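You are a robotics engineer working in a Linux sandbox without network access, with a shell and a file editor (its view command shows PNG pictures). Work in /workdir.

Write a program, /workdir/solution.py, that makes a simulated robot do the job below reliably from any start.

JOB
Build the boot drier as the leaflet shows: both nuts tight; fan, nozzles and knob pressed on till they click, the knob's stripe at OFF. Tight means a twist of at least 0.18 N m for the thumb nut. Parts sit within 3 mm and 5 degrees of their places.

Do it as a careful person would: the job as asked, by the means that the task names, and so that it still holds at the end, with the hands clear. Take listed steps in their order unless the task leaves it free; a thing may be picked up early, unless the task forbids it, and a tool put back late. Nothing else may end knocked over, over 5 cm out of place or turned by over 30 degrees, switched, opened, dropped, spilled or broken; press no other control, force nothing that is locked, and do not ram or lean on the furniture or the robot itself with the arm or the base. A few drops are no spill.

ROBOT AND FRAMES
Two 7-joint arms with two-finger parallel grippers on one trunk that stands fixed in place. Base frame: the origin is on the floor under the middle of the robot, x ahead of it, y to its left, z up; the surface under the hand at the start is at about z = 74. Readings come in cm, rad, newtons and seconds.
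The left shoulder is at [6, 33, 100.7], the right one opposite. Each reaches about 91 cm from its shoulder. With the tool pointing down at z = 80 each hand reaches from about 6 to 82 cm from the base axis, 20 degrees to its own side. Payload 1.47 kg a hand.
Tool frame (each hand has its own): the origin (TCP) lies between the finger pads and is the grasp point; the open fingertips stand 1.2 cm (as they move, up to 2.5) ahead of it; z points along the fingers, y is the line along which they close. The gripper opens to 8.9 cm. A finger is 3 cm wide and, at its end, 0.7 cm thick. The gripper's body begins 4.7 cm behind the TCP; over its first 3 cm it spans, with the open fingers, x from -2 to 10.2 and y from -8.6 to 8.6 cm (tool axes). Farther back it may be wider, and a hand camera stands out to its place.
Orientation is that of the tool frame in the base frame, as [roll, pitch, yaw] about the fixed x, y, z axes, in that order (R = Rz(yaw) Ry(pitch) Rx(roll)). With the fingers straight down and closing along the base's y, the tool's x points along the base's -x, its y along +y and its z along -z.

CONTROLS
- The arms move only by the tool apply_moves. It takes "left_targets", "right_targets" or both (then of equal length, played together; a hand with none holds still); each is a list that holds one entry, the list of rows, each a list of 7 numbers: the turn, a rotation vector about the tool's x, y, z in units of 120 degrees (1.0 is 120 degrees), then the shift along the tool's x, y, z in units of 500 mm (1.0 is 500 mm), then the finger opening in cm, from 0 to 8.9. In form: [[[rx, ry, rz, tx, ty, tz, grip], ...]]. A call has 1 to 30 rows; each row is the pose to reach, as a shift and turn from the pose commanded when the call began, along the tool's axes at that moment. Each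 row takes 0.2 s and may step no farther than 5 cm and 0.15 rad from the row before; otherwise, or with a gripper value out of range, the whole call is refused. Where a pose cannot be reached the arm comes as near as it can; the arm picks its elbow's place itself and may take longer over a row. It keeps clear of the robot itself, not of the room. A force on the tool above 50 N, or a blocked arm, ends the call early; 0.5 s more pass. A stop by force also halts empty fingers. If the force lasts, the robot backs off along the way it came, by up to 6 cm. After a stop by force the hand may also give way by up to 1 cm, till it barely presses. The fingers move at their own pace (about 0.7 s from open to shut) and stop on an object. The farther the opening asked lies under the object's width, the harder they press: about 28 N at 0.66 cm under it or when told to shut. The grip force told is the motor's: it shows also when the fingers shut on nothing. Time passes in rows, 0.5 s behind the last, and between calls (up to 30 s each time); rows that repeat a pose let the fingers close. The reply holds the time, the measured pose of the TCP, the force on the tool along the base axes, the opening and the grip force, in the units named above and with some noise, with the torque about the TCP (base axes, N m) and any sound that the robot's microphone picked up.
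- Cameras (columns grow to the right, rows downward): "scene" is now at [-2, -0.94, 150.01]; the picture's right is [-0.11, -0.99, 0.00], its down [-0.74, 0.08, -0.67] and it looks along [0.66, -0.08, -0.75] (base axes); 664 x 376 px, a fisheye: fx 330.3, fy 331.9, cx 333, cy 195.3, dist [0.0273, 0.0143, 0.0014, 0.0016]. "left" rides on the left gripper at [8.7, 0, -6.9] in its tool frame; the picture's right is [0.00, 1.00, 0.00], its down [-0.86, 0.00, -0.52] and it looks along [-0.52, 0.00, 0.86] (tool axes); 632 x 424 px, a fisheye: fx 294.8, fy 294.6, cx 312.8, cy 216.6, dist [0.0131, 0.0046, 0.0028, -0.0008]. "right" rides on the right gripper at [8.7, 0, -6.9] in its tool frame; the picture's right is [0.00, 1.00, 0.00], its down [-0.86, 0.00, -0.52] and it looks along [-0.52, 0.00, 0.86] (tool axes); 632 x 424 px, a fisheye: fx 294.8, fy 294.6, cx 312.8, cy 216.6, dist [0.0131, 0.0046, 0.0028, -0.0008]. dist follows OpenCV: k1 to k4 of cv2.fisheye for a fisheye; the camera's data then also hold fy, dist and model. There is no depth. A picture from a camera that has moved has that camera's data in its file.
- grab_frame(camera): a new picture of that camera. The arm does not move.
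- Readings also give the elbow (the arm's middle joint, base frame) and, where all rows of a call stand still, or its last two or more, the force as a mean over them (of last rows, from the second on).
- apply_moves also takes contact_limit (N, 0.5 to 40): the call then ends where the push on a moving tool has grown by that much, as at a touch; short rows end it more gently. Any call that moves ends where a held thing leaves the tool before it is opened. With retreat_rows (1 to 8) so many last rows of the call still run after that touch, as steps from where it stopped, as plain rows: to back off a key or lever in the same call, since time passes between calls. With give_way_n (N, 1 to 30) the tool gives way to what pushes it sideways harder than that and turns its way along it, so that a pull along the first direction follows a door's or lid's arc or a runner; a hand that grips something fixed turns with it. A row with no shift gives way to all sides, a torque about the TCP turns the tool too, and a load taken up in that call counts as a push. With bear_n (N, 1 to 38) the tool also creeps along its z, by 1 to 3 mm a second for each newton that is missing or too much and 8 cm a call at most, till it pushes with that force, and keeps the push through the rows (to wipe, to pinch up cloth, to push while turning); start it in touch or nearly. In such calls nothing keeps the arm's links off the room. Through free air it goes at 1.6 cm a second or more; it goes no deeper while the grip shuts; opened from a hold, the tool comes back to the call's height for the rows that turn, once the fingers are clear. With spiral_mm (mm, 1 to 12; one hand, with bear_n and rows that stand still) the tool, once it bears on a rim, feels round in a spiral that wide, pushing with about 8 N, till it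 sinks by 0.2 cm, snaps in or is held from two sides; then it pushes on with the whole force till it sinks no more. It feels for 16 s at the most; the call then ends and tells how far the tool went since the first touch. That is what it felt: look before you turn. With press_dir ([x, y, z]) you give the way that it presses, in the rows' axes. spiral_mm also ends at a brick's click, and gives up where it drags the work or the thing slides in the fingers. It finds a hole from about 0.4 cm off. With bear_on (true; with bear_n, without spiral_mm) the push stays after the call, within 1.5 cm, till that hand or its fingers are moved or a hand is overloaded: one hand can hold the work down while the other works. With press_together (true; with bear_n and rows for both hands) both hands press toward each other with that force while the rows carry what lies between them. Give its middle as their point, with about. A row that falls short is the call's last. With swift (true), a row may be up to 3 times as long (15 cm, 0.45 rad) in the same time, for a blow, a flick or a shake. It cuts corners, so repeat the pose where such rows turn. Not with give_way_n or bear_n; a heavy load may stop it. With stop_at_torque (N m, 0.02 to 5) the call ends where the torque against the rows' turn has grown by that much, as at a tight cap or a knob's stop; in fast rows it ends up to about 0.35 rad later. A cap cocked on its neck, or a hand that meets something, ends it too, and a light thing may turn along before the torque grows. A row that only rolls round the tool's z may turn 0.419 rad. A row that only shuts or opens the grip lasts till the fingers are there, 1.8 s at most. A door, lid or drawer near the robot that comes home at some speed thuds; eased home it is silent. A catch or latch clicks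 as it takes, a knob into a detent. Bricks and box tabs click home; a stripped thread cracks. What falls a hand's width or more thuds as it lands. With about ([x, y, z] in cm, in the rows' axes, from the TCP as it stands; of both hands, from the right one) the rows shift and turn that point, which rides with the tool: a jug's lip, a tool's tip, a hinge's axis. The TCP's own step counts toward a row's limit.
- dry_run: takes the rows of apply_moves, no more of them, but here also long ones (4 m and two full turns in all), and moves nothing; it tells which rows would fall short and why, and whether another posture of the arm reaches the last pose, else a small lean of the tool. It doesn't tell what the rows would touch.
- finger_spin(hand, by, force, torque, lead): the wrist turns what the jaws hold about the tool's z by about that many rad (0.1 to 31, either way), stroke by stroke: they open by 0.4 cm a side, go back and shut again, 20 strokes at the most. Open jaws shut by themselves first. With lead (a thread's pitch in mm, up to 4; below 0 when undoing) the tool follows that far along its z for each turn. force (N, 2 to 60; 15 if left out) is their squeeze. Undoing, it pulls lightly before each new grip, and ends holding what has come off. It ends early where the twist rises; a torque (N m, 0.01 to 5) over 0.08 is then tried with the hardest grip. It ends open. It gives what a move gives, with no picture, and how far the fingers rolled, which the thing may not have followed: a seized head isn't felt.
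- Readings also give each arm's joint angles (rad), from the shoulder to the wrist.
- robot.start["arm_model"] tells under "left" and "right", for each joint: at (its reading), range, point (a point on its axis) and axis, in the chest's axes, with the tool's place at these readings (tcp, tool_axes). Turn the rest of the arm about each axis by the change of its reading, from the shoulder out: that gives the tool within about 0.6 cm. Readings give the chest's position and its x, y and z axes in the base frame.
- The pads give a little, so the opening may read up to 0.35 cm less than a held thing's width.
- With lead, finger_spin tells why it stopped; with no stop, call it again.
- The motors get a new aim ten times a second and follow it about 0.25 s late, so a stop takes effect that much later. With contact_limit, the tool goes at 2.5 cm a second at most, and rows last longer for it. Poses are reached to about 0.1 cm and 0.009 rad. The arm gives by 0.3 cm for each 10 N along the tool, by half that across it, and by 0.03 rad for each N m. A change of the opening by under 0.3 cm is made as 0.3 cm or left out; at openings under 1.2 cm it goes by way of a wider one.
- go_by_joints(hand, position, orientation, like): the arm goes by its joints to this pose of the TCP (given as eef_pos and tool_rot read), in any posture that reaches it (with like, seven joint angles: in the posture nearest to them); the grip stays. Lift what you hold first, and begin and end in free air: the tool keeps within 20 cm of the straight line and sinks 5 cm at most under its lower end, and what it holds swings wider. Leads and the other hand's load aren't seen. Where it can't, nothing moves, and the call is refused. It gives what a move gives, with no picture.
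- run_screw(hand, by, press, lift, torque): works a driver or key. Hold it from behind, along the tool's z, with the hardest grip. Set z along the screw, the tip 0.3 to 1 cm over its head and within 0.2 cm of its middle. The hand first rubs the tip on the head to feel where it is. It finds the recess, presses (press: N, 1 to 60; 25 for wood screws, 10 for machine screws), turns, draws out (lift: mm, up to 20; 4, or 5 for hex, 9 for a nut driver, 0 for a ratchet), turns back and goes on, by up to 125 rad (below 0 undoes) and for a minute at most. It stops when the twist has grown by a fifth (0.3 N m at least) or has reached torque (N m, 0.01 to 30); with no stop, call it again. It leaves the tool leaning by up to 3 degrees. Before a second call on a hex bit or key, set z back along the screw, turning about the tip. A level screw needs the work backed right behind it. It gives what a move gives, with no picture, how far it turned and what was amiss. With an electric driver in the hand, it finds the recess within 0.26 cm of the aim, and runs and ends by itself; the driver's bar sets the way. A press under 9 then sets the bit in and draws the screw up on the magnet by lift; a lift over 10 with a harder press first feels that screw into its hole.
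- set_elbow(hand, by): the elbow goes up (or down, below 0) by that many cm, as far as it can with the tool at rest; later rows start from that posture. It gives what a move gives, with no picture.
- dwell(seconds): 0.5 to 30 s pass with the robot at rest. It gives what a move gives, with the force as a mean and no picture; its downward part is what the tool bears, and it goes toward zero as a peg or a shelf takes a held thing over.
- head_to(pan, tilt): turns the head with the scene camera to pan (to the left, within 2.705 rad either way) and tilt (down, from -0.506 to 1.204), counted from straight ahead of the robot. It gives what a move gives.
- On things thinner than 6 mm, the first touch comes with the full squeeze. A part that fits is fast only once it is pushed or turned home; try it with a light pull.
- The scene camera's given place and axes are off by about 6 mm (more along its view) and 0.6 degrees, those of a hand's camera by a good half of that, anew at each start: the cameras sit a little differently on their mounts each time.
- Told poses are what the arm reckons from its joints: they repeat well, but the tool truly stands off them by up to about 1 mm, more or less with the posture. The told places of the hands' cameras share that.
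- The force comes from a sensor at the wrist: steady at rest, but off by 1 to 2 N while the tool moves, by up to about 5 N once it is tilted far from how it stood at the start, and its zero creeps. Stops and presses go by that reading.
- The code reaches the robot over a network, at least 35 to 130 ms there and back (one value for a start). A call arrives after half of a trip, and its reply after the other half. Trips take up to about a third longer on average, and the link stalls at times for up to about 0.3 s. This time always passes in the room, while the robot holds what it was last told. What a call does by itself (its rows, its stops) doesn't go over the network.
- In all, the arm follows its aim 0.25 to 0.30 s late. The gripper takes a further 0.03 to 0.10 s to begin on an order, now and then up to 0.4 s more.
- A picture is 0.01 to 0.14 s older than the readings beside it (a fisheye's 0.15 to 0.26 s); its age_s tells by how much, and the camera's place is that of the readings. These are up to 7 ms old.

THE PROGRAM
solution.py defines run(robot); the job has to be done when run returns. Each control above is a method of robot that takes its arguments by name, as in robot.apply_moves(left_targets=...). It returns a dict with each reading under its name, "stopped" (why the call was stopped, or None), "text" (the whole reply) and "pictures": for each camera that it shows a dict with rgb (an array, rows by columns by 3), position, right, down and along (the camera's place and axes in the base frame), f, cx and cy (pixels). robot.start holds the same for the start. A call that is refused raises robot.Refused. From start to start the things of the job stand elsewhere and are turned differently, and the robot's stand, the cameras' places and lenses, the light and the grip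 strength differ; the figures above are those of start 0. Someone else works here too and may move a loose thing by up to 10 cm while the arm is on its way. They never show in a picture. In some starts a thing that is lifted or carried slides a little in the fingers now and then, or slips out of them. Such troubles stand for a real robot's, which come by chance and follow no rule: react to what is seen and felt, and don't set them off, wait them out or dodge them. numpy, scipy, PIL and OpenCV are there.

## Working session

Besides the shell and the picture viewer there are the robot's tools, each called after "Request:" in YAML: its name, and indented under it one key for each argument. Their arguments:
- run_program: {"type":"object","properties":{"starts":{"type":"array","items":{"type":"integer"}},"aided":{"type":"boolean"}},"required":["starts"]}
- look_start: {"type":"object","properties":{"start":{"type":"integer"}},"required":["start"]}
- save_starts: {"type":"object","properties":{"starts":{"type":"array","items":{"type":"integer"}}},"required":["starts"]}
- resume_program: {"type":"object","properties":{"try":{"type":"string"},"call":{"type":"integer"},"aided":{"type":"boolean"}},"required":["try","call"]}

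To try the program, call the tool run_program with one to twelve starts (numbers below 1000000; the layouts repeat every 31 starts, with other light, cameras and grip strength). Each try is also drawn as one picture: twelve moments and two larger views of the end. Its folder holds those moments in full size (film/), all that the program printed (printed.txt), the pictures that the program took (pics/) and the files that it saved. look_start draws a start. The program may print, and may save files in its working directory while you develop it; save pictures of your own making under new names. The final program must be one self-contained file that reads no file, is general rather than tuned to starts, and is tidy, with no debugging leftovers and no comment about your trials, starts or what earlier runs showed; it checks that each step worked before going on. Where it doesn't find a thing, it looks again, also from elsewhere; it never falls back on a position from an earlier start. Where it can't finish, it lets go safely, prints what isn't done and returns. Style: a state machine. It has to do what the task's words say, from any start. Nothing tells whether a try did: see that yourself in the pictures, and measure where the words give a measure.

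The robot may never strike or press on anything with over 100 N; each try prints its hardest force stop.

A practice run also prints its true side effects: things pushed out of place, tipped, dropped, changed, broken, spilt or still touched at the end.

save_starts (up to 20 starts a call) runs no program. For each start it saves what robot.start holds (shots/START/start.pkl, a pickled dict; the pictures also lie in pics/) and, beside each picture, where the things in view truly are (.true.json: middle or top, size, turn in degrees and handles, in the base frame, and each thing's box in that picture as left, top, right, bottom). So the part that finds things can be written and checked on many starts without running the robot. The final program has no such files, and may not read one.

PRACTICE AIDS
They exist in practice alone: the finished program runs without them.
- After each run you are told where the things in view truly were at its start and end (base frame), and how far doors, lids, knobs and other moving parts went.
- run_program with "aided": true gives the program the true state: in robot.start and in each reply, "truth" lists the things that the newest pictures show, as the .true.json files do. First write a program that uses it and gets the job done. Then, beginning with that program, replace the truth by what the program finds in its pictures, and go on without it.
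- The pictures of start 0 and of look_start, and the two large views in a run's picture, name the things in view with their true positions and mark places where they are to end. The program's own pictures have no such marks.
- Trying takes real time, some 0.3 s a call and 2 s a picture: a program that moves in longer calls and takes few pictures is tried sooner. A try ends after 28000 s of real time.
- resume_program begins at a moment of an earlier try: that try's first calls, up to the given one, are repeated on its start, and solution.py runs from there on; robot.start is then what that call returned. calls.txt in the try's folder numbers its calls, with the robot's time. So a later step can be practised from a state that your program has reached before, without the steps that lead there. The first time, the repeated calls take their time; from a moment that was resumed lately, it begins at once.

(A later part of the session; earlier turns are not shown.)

```bash
cd /workdir && cat src/00_head.py src/10_shape.py src/15_parts.py
```

```text
"""Builds the boot drier: fan, filters, cover, nuts, knob, long tubes, short tubes, nozzles.

Lengths are in cm, angles in rad, forces in N. Every part is found in the hand cameras' pictures by
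fitting its shape, and every step is a state that checks its own result before the next one begins.
"""
import collections
import functools
import itertools
import operator

import cv2
import numpy as np
from scipy import ndimage
from scipy.spatial.transform import Rotation

UP = np.array([0.0, 0.0, 1.0])
HANDS = ("left", "right")
CHANCE = np.random.default_rng(1)


# ---------------------------------------------------------------- geometry

def unit(v):
    v = np.asarray(v, float)
    return v / (np.linalg.norm(v, axis=-1, keepdims=True) + 1e-12)


def turn(vector):
    vector = np.array(vector, float)
    return Rotation.from_rotvec(vector.reshape(-1, 3)).as_matrix().reshape(vector.shape + (3,))


def turn_vector(R):
    return Rotation.from_matrix(np.array(R).reshape(-1, 3, 3)).as_rotvec().reshape(R.shape[:-1])


def turn_onto(a, b):
    """The smallest turn that takes direction a to direction b."""
    axis = np.cross(a, b) + 1e-7 * np.cross(a, [0.6, 0.7, 0.39])
    return turn(unit(axis * 1e6) * angle_between(a, b)[..., None])


def angle_between(a, b):
    return np.arctan2(np.linalg.norm(np.cross(a, b), axis=-1), np.sum(np.multiply(a, b), axis=-1))


class Pose:
    """A place and three axes, or an array of them; poses chain with @."""

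    def __init__(self, p=(0, 0, 0), R=np.eye(3)):
        p, R = np.array(p, float), np.array(R, float)
        many = np.broadcast_shapes(p.shape[:-1], R.shape[:-2])
        self.p, self.R = np.broadcast_to(p, many + (3,)), np.broadcast_to(R, many + (3, 3))

    def __matmul__(self, other):
        return Pose((self.R @ other.p[..., None])[..., 0] + self.p, self.R @ other.R)

    def __getitem__(self, index):
        return Pose(self.p[index], self.R[index])

    def __len__(self):
        return len(self.p)

    def flat(self):
        return Pose(self.p.reshape(-1, 3), self.R.reshape(-1, 3, 3))

    def inverse(self):
        return Pose(-(self.p[..., None, :] @ self.R)[..., 0, :], np.swapaxes(self.R, -1, -2))

    def out(self, points):
        points = np.asarray(points, float)
        return points @ np.swapaxes(self.R, -1, -2) + (self.p if points.ndim == 1 else self.p[..., None, :])

    def into(self, points):
        return (np.asarray(points, float) - self.p) @ self.R

    def shifted(self, shift):
        return Pose(self.p + shift, self.R)

    def backed(self, distance):
        return self.shifted(-np.asarray(distance)[..., None] * self.z)

    @property
    def z(self):
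        return self.R[..., 2]

    @property
    def yaw(self):
        return np.arctan2(self.R[..., 1, 0], self.R[..., 0, 0])


def level(p, yaw=0.0):
    return Pose(p, turn(np.multiply.outer(yaw, UP)))


def joined(poses):
    poses = [pose.flat() for pose in poses]
    return Pose(np.concatenate([pose.p for pose in poses]), np.concatenate([pose.R for pose in poses]))


def circle(n):
    return np.arange(n) * 2 * np.pi / n


# What a surface or a pixel can look like. GLOW is orange or brass so bright that they can't be told apart.
PAINTS = WOOD, PALE, ORANGE, BRASS, GLOW, TEAL, GREEN, WHITE, GREY, DARK, NONE = range(11)


def spread(length, pitch):
    """Evenly spaced shares of a length, about a pitch apart, as a column."""
    n = max(1, round(length / pitch))
    return (np.arange(n)[:, None] + 0.5) / n


class Shape:
    """A solid of boxes and turned bodies, with points on its skin and the edges that a camera can see on it.

    A box is (paint, x, y, half x, half y, bottom, top), a turned body (paint, x, y, [(radius, z), ...]),
    and a ring (x, y, radius, z, facing) is the rim of a hole in a face that looks up (1) or down (-1).
    A vague body is a turned one that takes up room but has no edges of its own, such as a wreath of blades.
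    """

    def __init__(self, boxes=(), turned=(), rings=(), vague=(), pitch=0.3):
        self.boxes = np.array([(x, y, (a + b) / 2, hx, hy, (b - a) / 2)
                               for _, x, y, hx, hy, a, b in boxes]).reshape(-1, 6)
        cones = np.array([(x, y, r, a, s, b, paint) for paint, x, y, line in [*turned, *vague]
                          for (r, a), (s, b) in zip(line, line[1:]) if b > a]).reshape(-1, 7)
        x, y, r, a, s, b = cones.T[:6]
        self.cones = cones[:len(cones) - len(vague)]
        self.rods = np.stack([x, y, (a + b) / 2, np.minimum(r, s), np.maximum(r, s), (b - a) / 2], 1)
        self.pitch, self.runs, self.patches, self.pieces = pitch, [], [], []
        for (paint, *_), box in zip(boxes, self.boxes):
            self.add_box(paint, box[:3], box[3:])
            self.pieces.append((paint, np.concatenate([run[0] for run in self.runs[-12:]])))
        for body in [*turned, *vague]:
            paint, x, y, line = body
            self.add_turned(paint, x, y, np.array([(0, line[0][1]), *line, (0, line[-1][1])], float))
            self.pieces.append((paint, np.concatenate([run[0] for run in self.runs[-len(line):]])))
            if body in vague:
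                del self.runs[-len(line):]
        for x, y, r, z, facing in rings:
            self.add_circle(NONE, x, y, r, z, (0, facing), (0, facing))
        self.points, self.along, self.face_a, self.face_b, self.paint = map(np.concatenate, zip(*self.runs))
        self.sharp = ((self.face_a * self.face_b).sum(1) < 0.6) | (self.paint == NONE)
        self.middle = (self.points.min(0) + self.points.max(0)) / 2
        self.radius = np.linalg.norm(self.points - self.middle, axis=1).max()
        self.skin = np.concatenate(self.patches + [self.points[::2]])

    def probes(self):
        """Points about the middle: on the skin, with weights above 0, and just clear of it, with weights below 0."""
        inner = CHANCE.choice(self.skin, 100)
        outer = CHANCE.choice(self.skin, 2000) + 1.2 * unit(CHANCE.normal(size=(2000, 3)))
        outer = outer[self.distance(outer) > 0.9][:100]
        return np.vstack([inner, outer]) - self.middle, np.r_[np.full(100, 0.01), np.full(len(outer), -0.5 / len(outer))]

    def add_run(self, paint, *columns):
        n = len(columns[0])
        self.runs.append([np.broadcast_to(c, (n, 3)) for c in columns] + [np.full(n, paint)])

    def add_box(self, paint, middle, half):
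        for k, side in itertools.product(range(3), (-1, 1)):
            along, a, b = np.roll(np.eye(3), -k, axis=0) * [[1], [side], [1]]
            for c in (b, -b):
                shares = 2 * spread(2 * half[k], self.pitch) - 1
                self.add_run(paint, middle + (a + c + shares * along) * half, along, a, c)
            s, t = (2 * spread(2 * half @ e, 4 * self.pitch) - 1 for e in (along, b))
            self.patches.append((middle + (a + s[:, None] * along + t * b) * half).reshape(-1, 3))

    def add_turned(self, paint, x, y, line):
        normals = unit(np.diff(line, axis=0))[:, ::-1] * [1, -1]
        for (r, z), below, above in zip(line[1:-1], normals, normals[1:]):
            self.add_circle(paint, x, y, r, z, below, above)
        for a, b in zip(line, line[1:]):
            for r, z in a + (b - a) * spread(np.linalg.norm(b - a), 4 * self.pitch):
                t = circle(max(3, round(1.6 * r / self.pitch)))
                self.patches.append((x, y, z) + r * np.stack([np.cos(t), np.sin(t), 0 * t], 1))

    def add_circle(self, paint, x, y, r, z, below, above):
        t = circle(max(16, round(2 * np.pi * r / self.pitch)))
        out = np.stack([np.cos(t), np.sin(t), 0 * t], 1)
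        self.add_run(paint, (x, y, z) + r * out, np.cross(UP, out),
                     below[0] * out + below[1] * UP, above[0] * out + above[1] * UP)

    def distance(self, points):
        """Signed distance of points from the surface."""
        x, y, z = np.moveaxis(points, -1, 0)
        best = np.full(x.shape, np.inf)
        for cx, cy, cz, hx, hy, hz in self.boxes:
            a, b, c = np.abs(x - cx) - hx, np.abs(y - cy) - hy, np.abs(z - cz) - hz
            beyond = np.sqrt(np.maximum(a, 0) ** 2 + np.maximum(b, 0) ** 2 + np.maximum(c, 0) ** 2)
            best = np.minimum(best, beyond + np.minimum(np.maximum(np.maximum(a, b), c), 0))
        for cx, cy, cz, _, r, hz in self.rods:
            a, c = np.sqrt((x - cx) ** 2 + (y - cy) ** 2) - r, np.abs(z - cz) - hz
            beyond = np.sqrt(np.maximum(a, 0) ** 2 + np.maximum(c, 0) ** 2)
            best = np.minimum(best, beyond + np.minimum(np.maximum(a, c), 0))
        return best

    def hides(self, points, eye, grow=0.0):
        """Which points this solid, grown by so much, hides from the eye."""
        d = (eye - points + 1e-9)[:, None]
        o = points[:, None] - self.boxes[:, :3]
        mid, half = -o / d, np.maximum(self.boxes[:, 3:] + grow, 0) / np.abs(d)
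        hidden = (np.maximum((mid - half).max(-1), 0) < np.minimum((mid + half).min(-1), 1)).any(1)
        o = points[:, None] - self.rods[:, :3]
        dd = (d[..., :2] ** 2).sum(-1)
        mid = -(o[..., :2] * d[..., :2]).sum(-1) / dd
        half = mid ** 2 - ((o[..., :2] ** 2).sum(-1) - np.maximum(self.rods[:, 3] + grow, 0) ** 2) / dd
        half = np.sqrt(np.maximum(half, 0))
        z_mid, z_half = -o[..., 2] / d[..., 2], (self.rods[:, 5] + grow / 3) / np.abs(d[..., 2])
        enter, leave = np.maximum(mid - half, z_mid - z_half), np.minimum(mid + half, z_mid + z_half)
        return hidden | (np.maximum(enter, 0) < np.minimum(leave, 1)).any(1)

    def edges(self, eye):
        """Points on the visible edges, their directions, the way out of the outline (none on creases), their paints."""
        sight = unit(eye - self.points)
        a, b = (self.face_a * sight).sum(1), (self.face_b * sight).sum(1)
        outline = (a > 0) != (b > 0)
        keep = outline | ((a > 0.08) & (b > 0.08) & self.sharp)
        outward = (self.face_a + self.face_b) * outline[:, None]
        found = [(self.points[keep], self.along[keep], outward[keep], self.paint[keep])]
        for x, y, r, low, s, high, paint in self.cones:
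            e = eye - (x, y, low)
            cosine = (r + (s - r) / (high - low) * e[2]) / (np.hypot(e[0], e[1]) + 1e-9)
            shares = spread(np.hypot(high - low, s - r), self.pitch)
            for side in (-1, 1) if abs(cosine) < 0.97 else ():
                t = np.arctan2(e[1], e[0]) + side * np.arccos(cosine)
                out, each = np.array([np.cos(t), np.sin(t), 0]), np.ones_like(shares)
                run, normal = (s - r) * out + (high - low) * UP, (high - low) * out - (s - r) * UP
                found.append(((x, y, low) + r * out + shares * run, each * unit(run), each * unit(normal),
                              np.full(len(shares), int(paint))))
        points, along, outward, paint = map(np.concatenate, zip(*found))
        seen = ~self.hides(points, eye, -0.06)
        return points[seen], along[seen], outward[seen], paint[seen]


class Thing:
    """A shape at a pose."""

    def __init__(self, kind, pose, shape=None):
        self.kind, self.pose, self.shape = kind, pose, shape or SHAPES[kind]

    @property
    def middle(self):
        return self.pose.out(self.shape.middle)

    @property
    def skin(self):
        return self.pose.out(self.shape.skin)

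    def at(self, pose):
        return Thing(self.kind, pose, self.shape)

    def distance(self, points):
        return self.shape.distance(self.pose.into(points))

    def hides(self, points, eye, grow=0.0):
        sight = eye - points
        share = np.clip(((self.middle - points) * sight).sum(1) / (sight ** 2).sum(1), 0, 1)
        near = np.linalg.norm(points + share[:, None] * sight - self.middle, axis=1) < self.shape.radius + 1
        if near.any():
            near[near] = self.shape.hides(self.pose.into(points[near]), self.pose.into(eye), grow)
        return near


# ---------------------------------------------------------------- the gripper

WIDE = 8.9


def tip_ahead(opening):
    """How far the fingertips stand ahead of the TCP; they swing forward as they close."""
    return np.sqrt(5.5 ** 2 - (opening / 2 - 0.89) ** 2) - 3.0


@functools.lru_cache(maxsize=None)
def gripper_shape(opening):
    """Fingers, links and body, without the camera and the wrist."""
    tip, side = tip_ahead(opening), opening / 2
    boxes = [(NONE, 0, 0, 2.5, 5.1, -9, -4.7), (NONE, 0, 0, 3.7, 5.0, -15.5, -9), (NONE, -4.6, 0, 1.3, 1.8, -11.9, -8)]
    for s in (-1, 1):
        boxes += [(NONE, 0, s * (side + 0.38), 1.5, 0.38, tip - 1.3, tip),
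                  (NONE, 0, s * (side + 0.55), 1.5, 0.55, tip - 4.2, tip - 1.3),
                  (NONE, 0, s * (side + 0.8), 1.45, 0.8, tip - 7.5, tip - 4.2),
                  (NONE, 0, s * (side + 1.9), 0.75, 0.8, tip - 7.5, tip - 4.3),
                  (NONE, 0, s * (side + 3.4), 0.75, 0.9, tip - 8.6, tip - 5.7)]
    return Shape(boxes, pitch=0.4)


class FingerOutline:
    """The outline that the wide open fingers show to their own camera."""

    LINES = [((-1.4, 0, -0.155), (1.3, 0, -0.132)), ((-1.5, 0.054, -0.2), (-1.5, 0.047, -3.3)),
             ((1.3, 0.27, 0.106), (1.3, 0.62, 0.106)), ((1.3, 0.913, -0.15), (1.3, 0.915, -1.4)),
             ((1.3, 1.012, -1.9), (1.3, 1.021, -3.6))]

    def __init__(self, opening, eye):
        self.middle, points, along = eye, [], []
        for (a, b), side in itertools.product(np.array(self.LINES), ([1, 1, 1], [1, -1, 1])):
            shares = spread(np.linalg.norm(b - a), 0.1)
            points.append((a + (b - a) * shares + (0, opening / 2, tip_ahead(opening))) * side)
            along.append(np.ones_like(shares) * unit(b - a) * side)
        self.points, self.along = np.concatenate(points), np.concatenate(along)

    def edges(self, eye):
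        return self.points, self.along, 0 * self.along, np.full(len(self.points), NONE)


# ---------------------------------------------------------------- the parts
# The base's x runs along its length and its y away from the timer panel; a part's z points up as it is built in.

TABLE = 74.0
LEVELS = TABLE + np.array([0.0, 0.9, 1.7])
RIM, DECK = 5.6, 6.05
STUDS = [(-9.8, 0.0), (9.8, 0.0)]
SLOTS = [-6.2, 6.2]
TIMER = (7.0, -10.2)
BACK_SOCKETS = [(-5.0, 4.2), (5.0, 4.2)]
FRONT_SOCKETS = [(-5.0, -4.2), (5.0, -4.2)]
LENGTH = {"long tube": 15.2, "short tube": 10.2}
SPIGOT = 1.2


def tube_shape(paint, length):
    return Shape(turned=[(paint, 0, 0, [(1.27, 0), (1.39, 0.3), (1.39, length - SPIGOT)]),
                         (DARK, 0, 0, [(1.0, length - SPIGOT), (1.0, length)])], pitch=0.25)


def cover_solids(z):
    sockets = BACK_SOCKETS + FRONT_SOCKETS
    return ([(DARK, 0, 0, 11.5, 7.5, z, z + 0.45), (DARK, 0, 0, 2.1, 0.65, z + 0.45, z + 2.55)],
            [(DARK, *at, [(1.78, z + 0.45), (1.78, z + 2.9)]) for at in sockets],
            [(*at, 1.41, z + 2.9, 1) for at in sockets] + [(*at, 0.39, z + 0.45, 1) for at in STUDS])


def base_shape(covered):
    boxes = [(TEAL, 0, -10, 11.5, 2.5, 0, 3.85)]
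    turned = [(GREY, *TIMER, [(0.26, 3.85), (0.26, 4.9)])] + [(GREY, *at, [(0.28, RIM), (0.28, 7.6)]) for at in STUDS]
    if covered:
        lid = cover_solids(RIM)
        return Shape(boxes + [(WHITE, 0, 0, 11.5, 7.5, 0, RIM)] + lid[0], turned + lid[1], lid[2], pitch=0.35)
    boxes += [(WHITE, 0, 0, 11.5, 7.5, 0, 0.9)]
    boxes += [box for s in (-1, 1) for box in ((WHITE, 0, s * 7.3, 11.5, 0.2, 0, RIM), (WHITE, s * 11.3, 0, 0.2, 7.5, 0, RIM))]
    boxes += [(WHITE, x + d, y, 0.17, 0.5, 0.9, 4.5) for x in SLOTS for d in (-0.92, 0.92) for y in (-6.7, 6.7)]
    turned += [(GREY, 0, 0, [(2.0, 0.9), (2.0, 1.78)]), (GREY, 0, 0, [(0.26, 1.78), (0.26, 2.55)])]
    return Shape(boxes, turned + [(WHITE, *at, [(0.8, 0.9), (0.8, RIM)]) for at in STUDS], pitch=0.4)


SHAPES = {
    "base": base_shape(False),
    "covered base": base_shape(True),
    "cover": Shape(*cover_solids(0), pitch=0.35),
    "fan": Shape(turned=[(ORANGE, 0, 0, [(3.8, 0), (3.8, 0.22)]), (ORANGE, 0, 0, [(0.89, 0.22), (0.89, 3.4)])],
                 rings=[(0, 0, 0.28, 3.4, 1)], vague=[(ORANGE, 0, 0, [(3.75, 0.3), (3.65, 1.8)])], pitch=0.2),
    "filter": Shape([(GREEN, 0, 0, 0.7, 7.05, 0, 4.45)] + [(DARK, x, 0, 0.01, 5.85, 0.73, 3.73) for x in (-0.7, 0.7)],
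                    pitch=0.25),
    "nut": Shape(turned=[(BRASS, 0, 0, [(0.7, 0), (0.7, 0.5)]), (BRASS, 0, 0, [(1.27, 0.5), (1.27, 1.5)])],
                 rings=[(0, 0, 0.29, 1.5, 1), (0, 0, 0.29, 0, -1)], pitch=0.15),
    "knob": Shape([(WHITE, -0.61, 0, 0.67, 0.17, 1.9, 2.01)], [(DARK, 0, 0, [(1.38, 0), (1.28, 2.0)])], pitch=0.15),
    "stripe": Shape([(WHITE, -0.63, 0, 0.67, 0.16, 1.97, 2.01)], pitch=0.06),
    "long tube": tube_shape(TEAL, LENGTH["long tube"]),
    "short tube": tube_shape(WHITE, LENGTH["short tube"]),
    "nozzle": Shape(turned=[(ORANGE, 0, 0, [(1.6, 0), (1.6, 1.2), (1.8, 1.8), (1.8, 3.83), (1.4, 4.52), (0.7, 4.8)])],
                    rings=[(0, 0, 1.07, 0, -1)], pitch=0.2),
    "tube board": Shape([(WOOD, 0, 0, 16, 12, 0, 0.9), (WOOD, 8.3, 4, 6.8, 7, 0.9, 2.7)],
                        rings=[(x, y, 1.45, 2.7, 1) for x in (4.5, 11.5) for y in (0.5, 7.5)], pitch=0.5),
    "cover board": Shape([(WOOD, 0, 0, 16, 13, 0, 0.9)] + [(WOOD, 7.5, y, 6.5, 0.45, 0.9, 1.7) for y in (-7.3, 7.3)]
                         + [(WOOD, x + d, 4, 0.15, 3, 0.9, 1.9) for x in (-5, -11.5) for d in (-0.9, 0.9)], pitch=0.5),
}
BASES = ("base", "covered base")
BOARDS = {"tube board": 0, "cover board": 57}  # about how far to the left of the tube board each one lies
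```

```bash
cd /workdir && cat src/20_view.py src/30_fit.py src/60_site.py
```

```text
# ---------------------------------------------------------------- pictures

# log(R/G) and log(B/G) of each paint, from glare to shade, in a light that gives the table's wood WOOD_TINT.
WOOD_TINT = np.array([0.306, -0.422])
TINTS = {WOOD: [(0.31, -0.44), (0.33, -0.52)], PALE: [(0.2, -0.25), (0.24, -0.31)],
         ORANGE: [(0.54, -0.45), (0.58, -0.8), (0.66, -1.2), (0.78, -1.7), (0.9, -2.4)],
         BRASS: [(0.08, -0.6), (0.22, -0.88), (0.28, -1.25), (0.3, -1.8)], TEAL: [(-0.33, -0.05), (-0.7, -0.02)],
         GREEN: [(-0.3, -0.32), (-0.6, -0.55)], GREY: [(0.0, 0.0), (0.06, -0.13)]}


def paint_tables():
    """The paint of each tint, how well a pixel's paint speaks for a surface's, and which pixels a surface may give."""
    grid = np.stack(np.meshgrid(*[np.arange(-128, 128) / 50] * 2, indexing="ij"), -1)
    gaps = [np.min([np.linalg.norm((grid - tint) * [2, 1], axis=-1) for tint in tints], 0) for tints in TINTS.values()]
    like = np.eye(len(PAINTS), dtype=np.float32)
    like[:, [WOOD, PALE]] = -1
    like[WHITE, [WOOD, PALE]] = -0.6, 0.25
    like[DARK, PALE] = 0
    like[[ORANGE, BRASS], GLOW] = 0.8
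    like[TEAL, [GREEN, GREY, DARK]] = 0.7, 0.2, 0.4
    like[WHITE:NONE, WHITE:NONE] = [[1, 0.7, 0], [0.7, 1, 0.7], [-0.3, 0.7, 1]]
    like[[WOOD, NONE]] = 0
    accounts = like > 0.3
    accounts[NONE] = accounts[:, [GREY, DARK]] = accounts[[GREEN, ORANGE], BRASS] = accounts[DARK, WHITE] = True
    return np.uint8(np.where(np.min(gaps, 0) < 1.1, np.take(list(TINTS), np.argmin(gaps, 0)), NONE)), like, accounts


PAINT_OF_TINT, LIKE, ACCOUNTS_FOR = paint_tables()


class View:
    """One picture of a hand camera. mount is the camera's pose on the tool, wood the table's colour in it."""

    def __init__(self, picture, tool, opening, mount, wood):
        self.tool, self.camera = tool, tool @ mount
        self.focal = np.array([picture["f"], picture["fy"]])
        self.centre = np.array([picture["cx"], picture["cy"]])
        self.lens = np.r_[picture["dist"][::-1], 1.0]
        self.rgb = picture["rgb"]
        self.size = np.array(self.rgb.shape[1::-1])
        self.blinds = [Thing("gripper", tool, gripper_shape(round(opening * 5) / 5))]
        soft = cv2.GaussianBlur(self.rgb.astype(np.float32), (0, 0), 0.8)
        shade = np.log((soft + 2) / np.float32(wood))
        tint = np.clip((shade[..., ::2] - shade[..., 1:2] + WOOD_TINT) * 50 + 128.5, 0, 255).astype(np.uint8)
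        self.paints = PAINT_OF_TINT[tint[..., 0], tint[..., 1]]
        clipped = (soft[..., 0] > 243) & np.isin(self.paints, (WOOD, PALE, BRASS))
        self.paints[clipped] = np.where(shade[clipped, 2] - shade[clipped, 1] < -0.17, GLOW, PALE)
        grey, light = self.paints == GREY, shade[..., 1]
        self.paints[grey & (light > 0.15)] = WHITE
        self.paints[(grey & (light < -0.3)) | (shade.max(2) < -1.7)] = DARK

    def smooth(self):
        return cv2.GaussianBlur(self.rgb.astype(np.float32), (0, 0), 0.6)

    def pixels(self, points):
        q = self.camera.into(points)
        r = np.sqrt(q[..., 0] ** 2 + q[..., 1] ** 2) + 1e-9
        t = np.minimum(np.arctan2(r, q[..., 2]), 1.6)
        return self.centre + q[..., :2] * self.focal * (t * np.polyval(self.lens, t * t) / r)[..., None]

    def cells(self, points):
        """The flat index of the pixel of each point; points outside of the picture get a border pixel."""
        uv = np.clip(self.pixels(points) + 0.5, 0, self.size - 1).astype(np.int32)
        return uv[..., 1] * self.size[0] + uv[..., 0]

    def rays(self, pixels):
        q = (np.asarray(pixels, float) - self.centre) / self.focal
        t = bent = np.linalg.norm(q, axis=-1, keepdims=True) + 1e-9
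        for _ in range(5):
            t = bent / np.polyval(self.lens, t * t)
        return np.concatenate([np.sin(t) * q / bent, np.cos(t)], -1) @ self.camera.R.T

    def drawn(self, thing, border):
        """A window of the picture around the thing, and in it the thing's paints on a ground of WOOD."""
        eye, outlines = thing.pose.into(self.camera.p), []
        for paint, points in sorted(thing.shape.pieces, key=lambda piece: -np.linalg.norm(piece[1].mean(0) - eye)):
            uv = self.pixels(thing.pose.out(points))
            uv = uv[(np.abs(uv - self.size / 2) < self.size / 2 + 40).all(1)]
            if len(uv):
                outlines.append((paint, cv2.convexHull(np.int32(16 * uv))))
        corners = np.concatenate([outline[:, 0] // 16 for _, outline in outlines] or [[(0, 0)]])
        low = np.clip(corners.min(0) - border, 0, self.size - 1)
        high = np.clip(corners.max(0) + border, low + 1, self.size)
        canvas = np.full((high - low)[::-1], WOOD, np.uint8)
        for paint, outline in outlines:
            cv2.fillConvexPoly(canvas, np.int32(outline - 16 * low), paint, shift=4)
        return np.s_[low[1]:high[1], low[0]:high[0]], canvas

    def shows(self, points, others=(), grow=0.15):
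        """Which points lie in the picture, hidden neither by the gripper nor by the other things."""
        uv = self.pixels(points)
        seen = ((uv > 6) & (uv < self.size - 7)).all(1)
        seen &= np.linalg.norm((uv - self.centre) / self.focal, axis=1) < 1.03
        for thing in [*self.blinds, *others]:
            seen[seen] = ~thing.hides(points[seen], self.camera.p, grow)
        return seen


def sample(image, uv, how=cv2.INTER_LINEAR):
    """The image at an (n, m) table of pixel places."""
    uv = uv.astype(np.float32)
    return cv2.remap(image, uv[..., 0], uv[..., 1], how, borderMode=cv2.BORDER_REPLICATE)


def edge_evidence(view, thing, others, reach):
    """For each visible edge point of the thing: how its picture moves with it, and the edges seen across it."""
    points, along, outward, paint = thing.shape.edges(thing.pose.into(view.camera.p))
    points = thing.pose.out(points)
    seen = view.shows(points, others)
    if seen.sum() < 6:
        return None
    points, paint = points[seen], paint[seen]
    uv = view.pixels(points)
    slope = np.moveaxis(view.pixels(points + 0.01 * np.eye(3)[:, None]) - uv, 0, 2) / 0.01
    tangent, out = ((slope @ (way[seen] @ thing.pose.R.T)[..., None])[..., 0] for way in (along, outward))
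    tangent = unit(tangent)
    normal = tangent[:, ::-1] * [1, -1]
    outline = (normal * out).sum(1, keepdims=True)
    normal = np.where(outline < 0, -normal, normal)
    offsets = np.arange(-reach - 2, reach + 2.1, 0.5)
    line = uv[:, None] + offsets[:, None] * normal[:, None]
    colours = sum(sample(view.smooth, line + k * tangent[:, None]) for k in (-1.2, 0, 1.2)) / 3
    step = np.linalg.norm(colours[:, 2:] - colours[:, :-2], axis=2) / np.sqrt(colours[:, 1:-1].mean(2) / 100 + 0.1)
    step = ndimage.gaussian_filter1d(step, 0.8, axis=1)
    a, b, c = step[:, :-2], step[:, 1:-1], step[:, 2:]
    peak = (b > a) & (b >= c)
    place = np.where(peak, offsets[2:-2] + 0.25 * (a - c) / np.minimum(a - 2 * b + c, -1e-6), 0)
    own = np.clip(1.5 * LIKE[paint[:, None], sample(view.paints, line, cv2.INTER_NEAREST)], 0, 1)
    own = np.pad(ndimage.uniform_filter1d(own, 3, axis=1), ((0, 0), (2, 2)), "edge")
    hint = np.where((outline != 0) & (paint[:, None] != WOOD), (0.15 + 0.85 * own[:, :-8]) * (1 - 0.6 * own[:, 8:]), 1)
    return points, (normal[..., None] * slope).sum(1), place, peak * hint * (b ** 2 / (b ** 2 + 64)) ** 2


def fit(views, thing, slack, others=(), widths=(3, 1.5, 1, 0.7), axes=np.eye(3)):
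    """Moves the thing till its edges lie on those in the views; returns the share of its edges that was found.

    slack is how far it may shift along and turn about the axes, widths how many pixels off an edge is
    still taken, round by round. Each of several views may be a little off as well.
    """
    first, pivot = thing.pose, thing.middle
    wobble = [0.05] * 3 + [0.0015] * 3 if len(views) > 1 else [1e-5] * 6
    prior = np.diag(1 / np.r_[slack, wobble * len(views)] ** 2)
    total, support = np.zeros(len(prior)), 0.0
    for width in widths:
        table = []
        for k, view in enumerate(views):
            evidence = edge_evidence(view, thing, others, int(3 * width + 2))
            if evidence is not None:
                points, push, place, strength = evidence
                J = np.zeros((len(points), len(prior)))
                J[:, :6] = np.hstack([push @ axes, np.cross(points - thing.middle, push) @ axes])
                J[:, 6 + 6 * k:12 + 6 * k] = np.hstack([push, np.cross(points - view.camera.p, push)])
                table.append((J, place + (J[:, :6] @ total[:6])[:, None], strength))
        if not table:
            return 0.0
        J, place, strength = map(np.concatenate, zip(*table))
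        for _ in range(6):
            match = strength * np.exp(-0.5 * ((place - (J @ total)[:, None]) / width) ** 2)
            found = match.sum(1)
            weight = 0.3 * found / (found + 0.15) / max(1.0, width)
            wanted = (match * place).sum(1) / (found + 1e-9)
            total = np.linalg.solve(J.T @ (J * weight[:, None]) + prior, J.T @ (weight * wanted))
        support = float(np.mean(found / (found + 0.15)))
        R = turn(axes @ total[3:6]) @ first.R
        thing.pose = Pose(pivot + axes @ total[:3] - R @ thing.shape.middle, R)
    return support


def calibrate(shots):
    """A hand camera's true pose on the tool, from its open fingers' outline, and the table's colour in its pictures."""
    told = joined([tool.inverse() @ Pose(p["position"], turn(turn_vector(np.transpose([p["right"], p["down"], p["along"]]))))
                   for p, tool, _ in shots])
    mount = Pose(told.p.mean(0), Rotation.from_matrix(told.R.copy()).mean().as_matrix())
    pixels = np.array([picture["rgb"] for picture, _, _ in shots])
    spots = pixels[:, ::4, ::4].reshape(-1, 3) + 2.0
    tint = np.log(spots[:, ::2] / spots[:, 1:2])
    centre = WOOD_TINT
    for reach in (0.2, 0.12, 0.08, 0.08):
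        wooden = (np.abs(tint - centre).max(1) < reach) & (spots[:, 1] > 40) & (spots[:, 0] < 245)
        centre = np.median(tint[wooden], 0)
    wood = np.median(spots[wooden, 1]) * np.exp([centre[0], 0, centre[1]])
    view = View({**shots[0][0], "rgb": np.median(pixels, 0)}, Pose(), WIDE, mount, wood)
    view.blinds = []
    fingers = Thing("fingers", Pose(), FingerOutline(np.mean([opening for _, _, opening in shots]), mount.p))
    view.smooth /= 6
    support = fit([view], fingers, [0.22, 0.22, 0.42, 0.004, 0.004, 0.004], (), (14, 10, 7, 5, 3, 2, 1, 0.7), mount.R)
    return (fingers.pose.inverse() @ mount if support > 0.4 else mount), wood


# ---------------------------------------------------------------- the job and how far it has come

# places: where the parts sit on the base; entry: how far a part goes in from where it meets what takes it;
# touch: the force at which it counts as held up on its way in; push: the force that seats it;
# clicks: whether it snaps home; rest: how far above its place it is let go.
Step = collections.namedtuple("Step", "places entry touch push clicks rest", defaults=(False, 0.0))
LEAFLET = {
    "fan": Step([(0, 0, 1.8)], 0.9, 3, 25, True),
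    "filter": Step([(x, 0, 0.9) for x in SLOTS], 4.7, 7, 8),
    "cover": Step([(0, 0, RIM)], 2.0, 4, 8),
    "nut": Step([(*at, DECK) for at in STUDS], 0.85, 6, 6, rest=0.7),
    "knob": Step([(*TIMER, 3.95)], 1.1, 3, 25, True),
    "long tube": Step([(*at, DECK) for at in BACK_SOCKETS], 2.5, 4, 10),
    "short tube": Step([(*at, DECK) for at in FRONT_SOCKETS], 2.5, 4, 10),
    "nozzle": Step([(*at, DECK + length - SPIGOT) for sockets, length in zip((BACK_SOCKETS, FRONT_SOCKETS), LENGTH.values())
                    for at in sockets], 1.3, 3, 25, True),
}


class Seat(Thing):
    """A part at its place in the drier; it rides with the base. A nut fills its seat before it is done."""

    def __init__(self, kind, base, place):
        self.kind, self.shape, self.base, self.place = kind, SHAPES[kind], base, Pose(place)
        self.filled = self.done = False

    @property
    def pose(self):
        return self.base.pose @ self.place


class Site:
    """What is known of the table: its top, the boards, the base with its seats, and the loose parts."""

    def __init__(self):
        self.ground, self.boards, self.loose = Ground(np.ones(Ground.CELLS.shape[:2], bool)), [], []
        self.ghosts = []  # what looked like a part from afar, but not from close by
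        self.base = Thing("base", Pose())
        self.seats = [Seat(kind, self.base, place) for kind, step in LEAFLET.items() for place in step.places]

    def drier(self):
        """The base and what shows of the parts in it."""
        hidden = ("fan", "filter", "cover") if self.base.kind == "covered base" else ()
        return [self.base] + [seat for seat in self.seats if seat.filled and seat.kind not in hidden]

    def things(self, *but):
        return [thing for thing in self.boards + self.drier() + self.loose if thing not in but]

    def next_seats(self):
        """The seats that the leaflet's next step has still to fill."""
        left = [seat for seat in self.seats if not seat.done]
        return [seat for seat in left if seat.kind == left[0].kind]

    def fill(self, seat, part):
        self.loose.remove(part)
        seat.filled, seat.done = True, seat.kind != "nut"
        if seat.kind == "cover":
            self.base.kind, self.base.shape = "covered base", SHAPES["covered base"]

    def take_stock(self, views):
        """Finds the base, what is still in it, the boards and the loose parts anew; tells whether it found the base."""
        search = Search(views, self.things() if self.boards else (), self.ghosts)
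        found = search.find(self.base.kind, 1)
        if not found:
            return False
        self.base.pose, self.loose = found[0].pose, []
        for seat in self.drier()[1:]:
            if COLOURS[seat.kind][0] not in (WHITE, DARK) and search.likeness(seat) < 0.15:
                seat.filled = seat.done = False
            else:
                search.accept(seat)
        for kind in [kind for kind in COLOURS if kind in LEAFLET]:
            wanted = sum(seat.kind == kind and not seat.filled for seat in self.seats)
            found = search.find(kind, wanted) if wanted else []
            self.loose += found
            if len(found) < wanted:
                self.ghosts = [ghost for ghost in self.ghosts if ghost.kind != kind]
            if kind == "cover":
                search.ignore_clutter()
                self.ground, self.boards = search.ground, search.find_boards()
        return True

    def find_again(self, part, views):
        """Updates a loose part's pose from close views; tells whether they show it."""
        search = Search(views, [part], (), self.ground)
        for other in self.things(part):
            search.accept(other)
        found = search.find(part.kind, 1, part)
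        if found:
            part.pose = found[0].pose
        else:
            self.ghosts.append(part)
        return bool(found)

    def gap(self, thing, others):
        return min([other.distance(thing.skin).min() for other in others], default=np.inf)

    def room(self, points, things):
        """How far points are from the table, from what is unknown on it and from the things; exact up to 9 cm."""
        room = points[..., 2] - self.ground.read(self.ground.height, points)
        for thing in things:
            skin = thing.skin
            near = ((points > skin.min(0) - 9) & (points < skin.max(0) + (9, 9, 7))).all(-1)
            room[near] = np.minimum(room[near], thing.distance(points[near]))
        return room

    def overhung(self, thing, but):
        """Whether a loose part lies in the way straight up from the thing."""
        path = thing.skin + np.multiply.outer((1.0, 3.0, 6.0), UP)[:, None]
        return any(other.distance(path).min() < -0.15 for other in self.loose if other is not but)

    def spots(self, part, n):
        """The part at free and level places, n for each way of resting, each with what speaks against the place."""
        ground, shape, found = self.ground, part.shape, []
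        others = [thing for thing in self.things(part) if thing not in self.boards]
        cells = ground.CELLS[(ground.inland > 4) & ground.bare]
        cells = cells[(cells[:, 0] < 68) & (np.abs(cells[:, 1]) < 56)]
        outline = shape.points[CHANCE.choice(len(shape.points), 80)] - shape.middle
        for rest, risk in zip(RESTS[part.kind], (0, 2, 3)):
            places = CHANCE.choice(cells, 600)
            places[self.room(places + 0.5 * UP, self.boards) < 0, 2] = LEVELS[1]
            poses = Pose(places - ((shape.points - shape.middle) @ rest[2]).min() * UP,
                         level(0 * UP, CHANCE.uniform(0, 7, 600)).R @ rest)
            foot = poses.out(outline)
            foot += CHANCE.uniform(0.3, 1.8, (len(outline), 1)) * unit((foot - places[:, None]) * (1 - UP))
            foot[..., 2] = places[:, 2:] + 0.3
            even = (np.abs(self.room(foot, self.boards) - 0.3) < 0.05) & (ground.read(ground.inland, foot) > 2)
            even = even.all(1) & (ground.read(ground.bare, foot).mean(1) > 0.8)
            room = np.min([other.distance(foot + 2 * UP).min(1) for other in others], 0)
            against = risk + 6 * np.exp(-room / 3) + np.linalg.norm(places - (48, 0.7 * part.middle[1], TABLE), axis=1) / 25
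            against += 5 * np.exp(-ground.read(ground.inland, places) / (2 + shape.radius))
            against[~even | (room < 2)] = np.inf
            for k in np.argsort(against + CHANCE.uniform(0, 0.5, 600))[:n]:
                drop = CHANCE.choice((0, 0.6)) * (shape.radius < 2.5)
                if against[k] < np.inf:
                    found.append((part.at((poses[k] @ Pose(-shape.middle)).shifted(drop * UP)), against[k] + 2 * drop))
        return found
```

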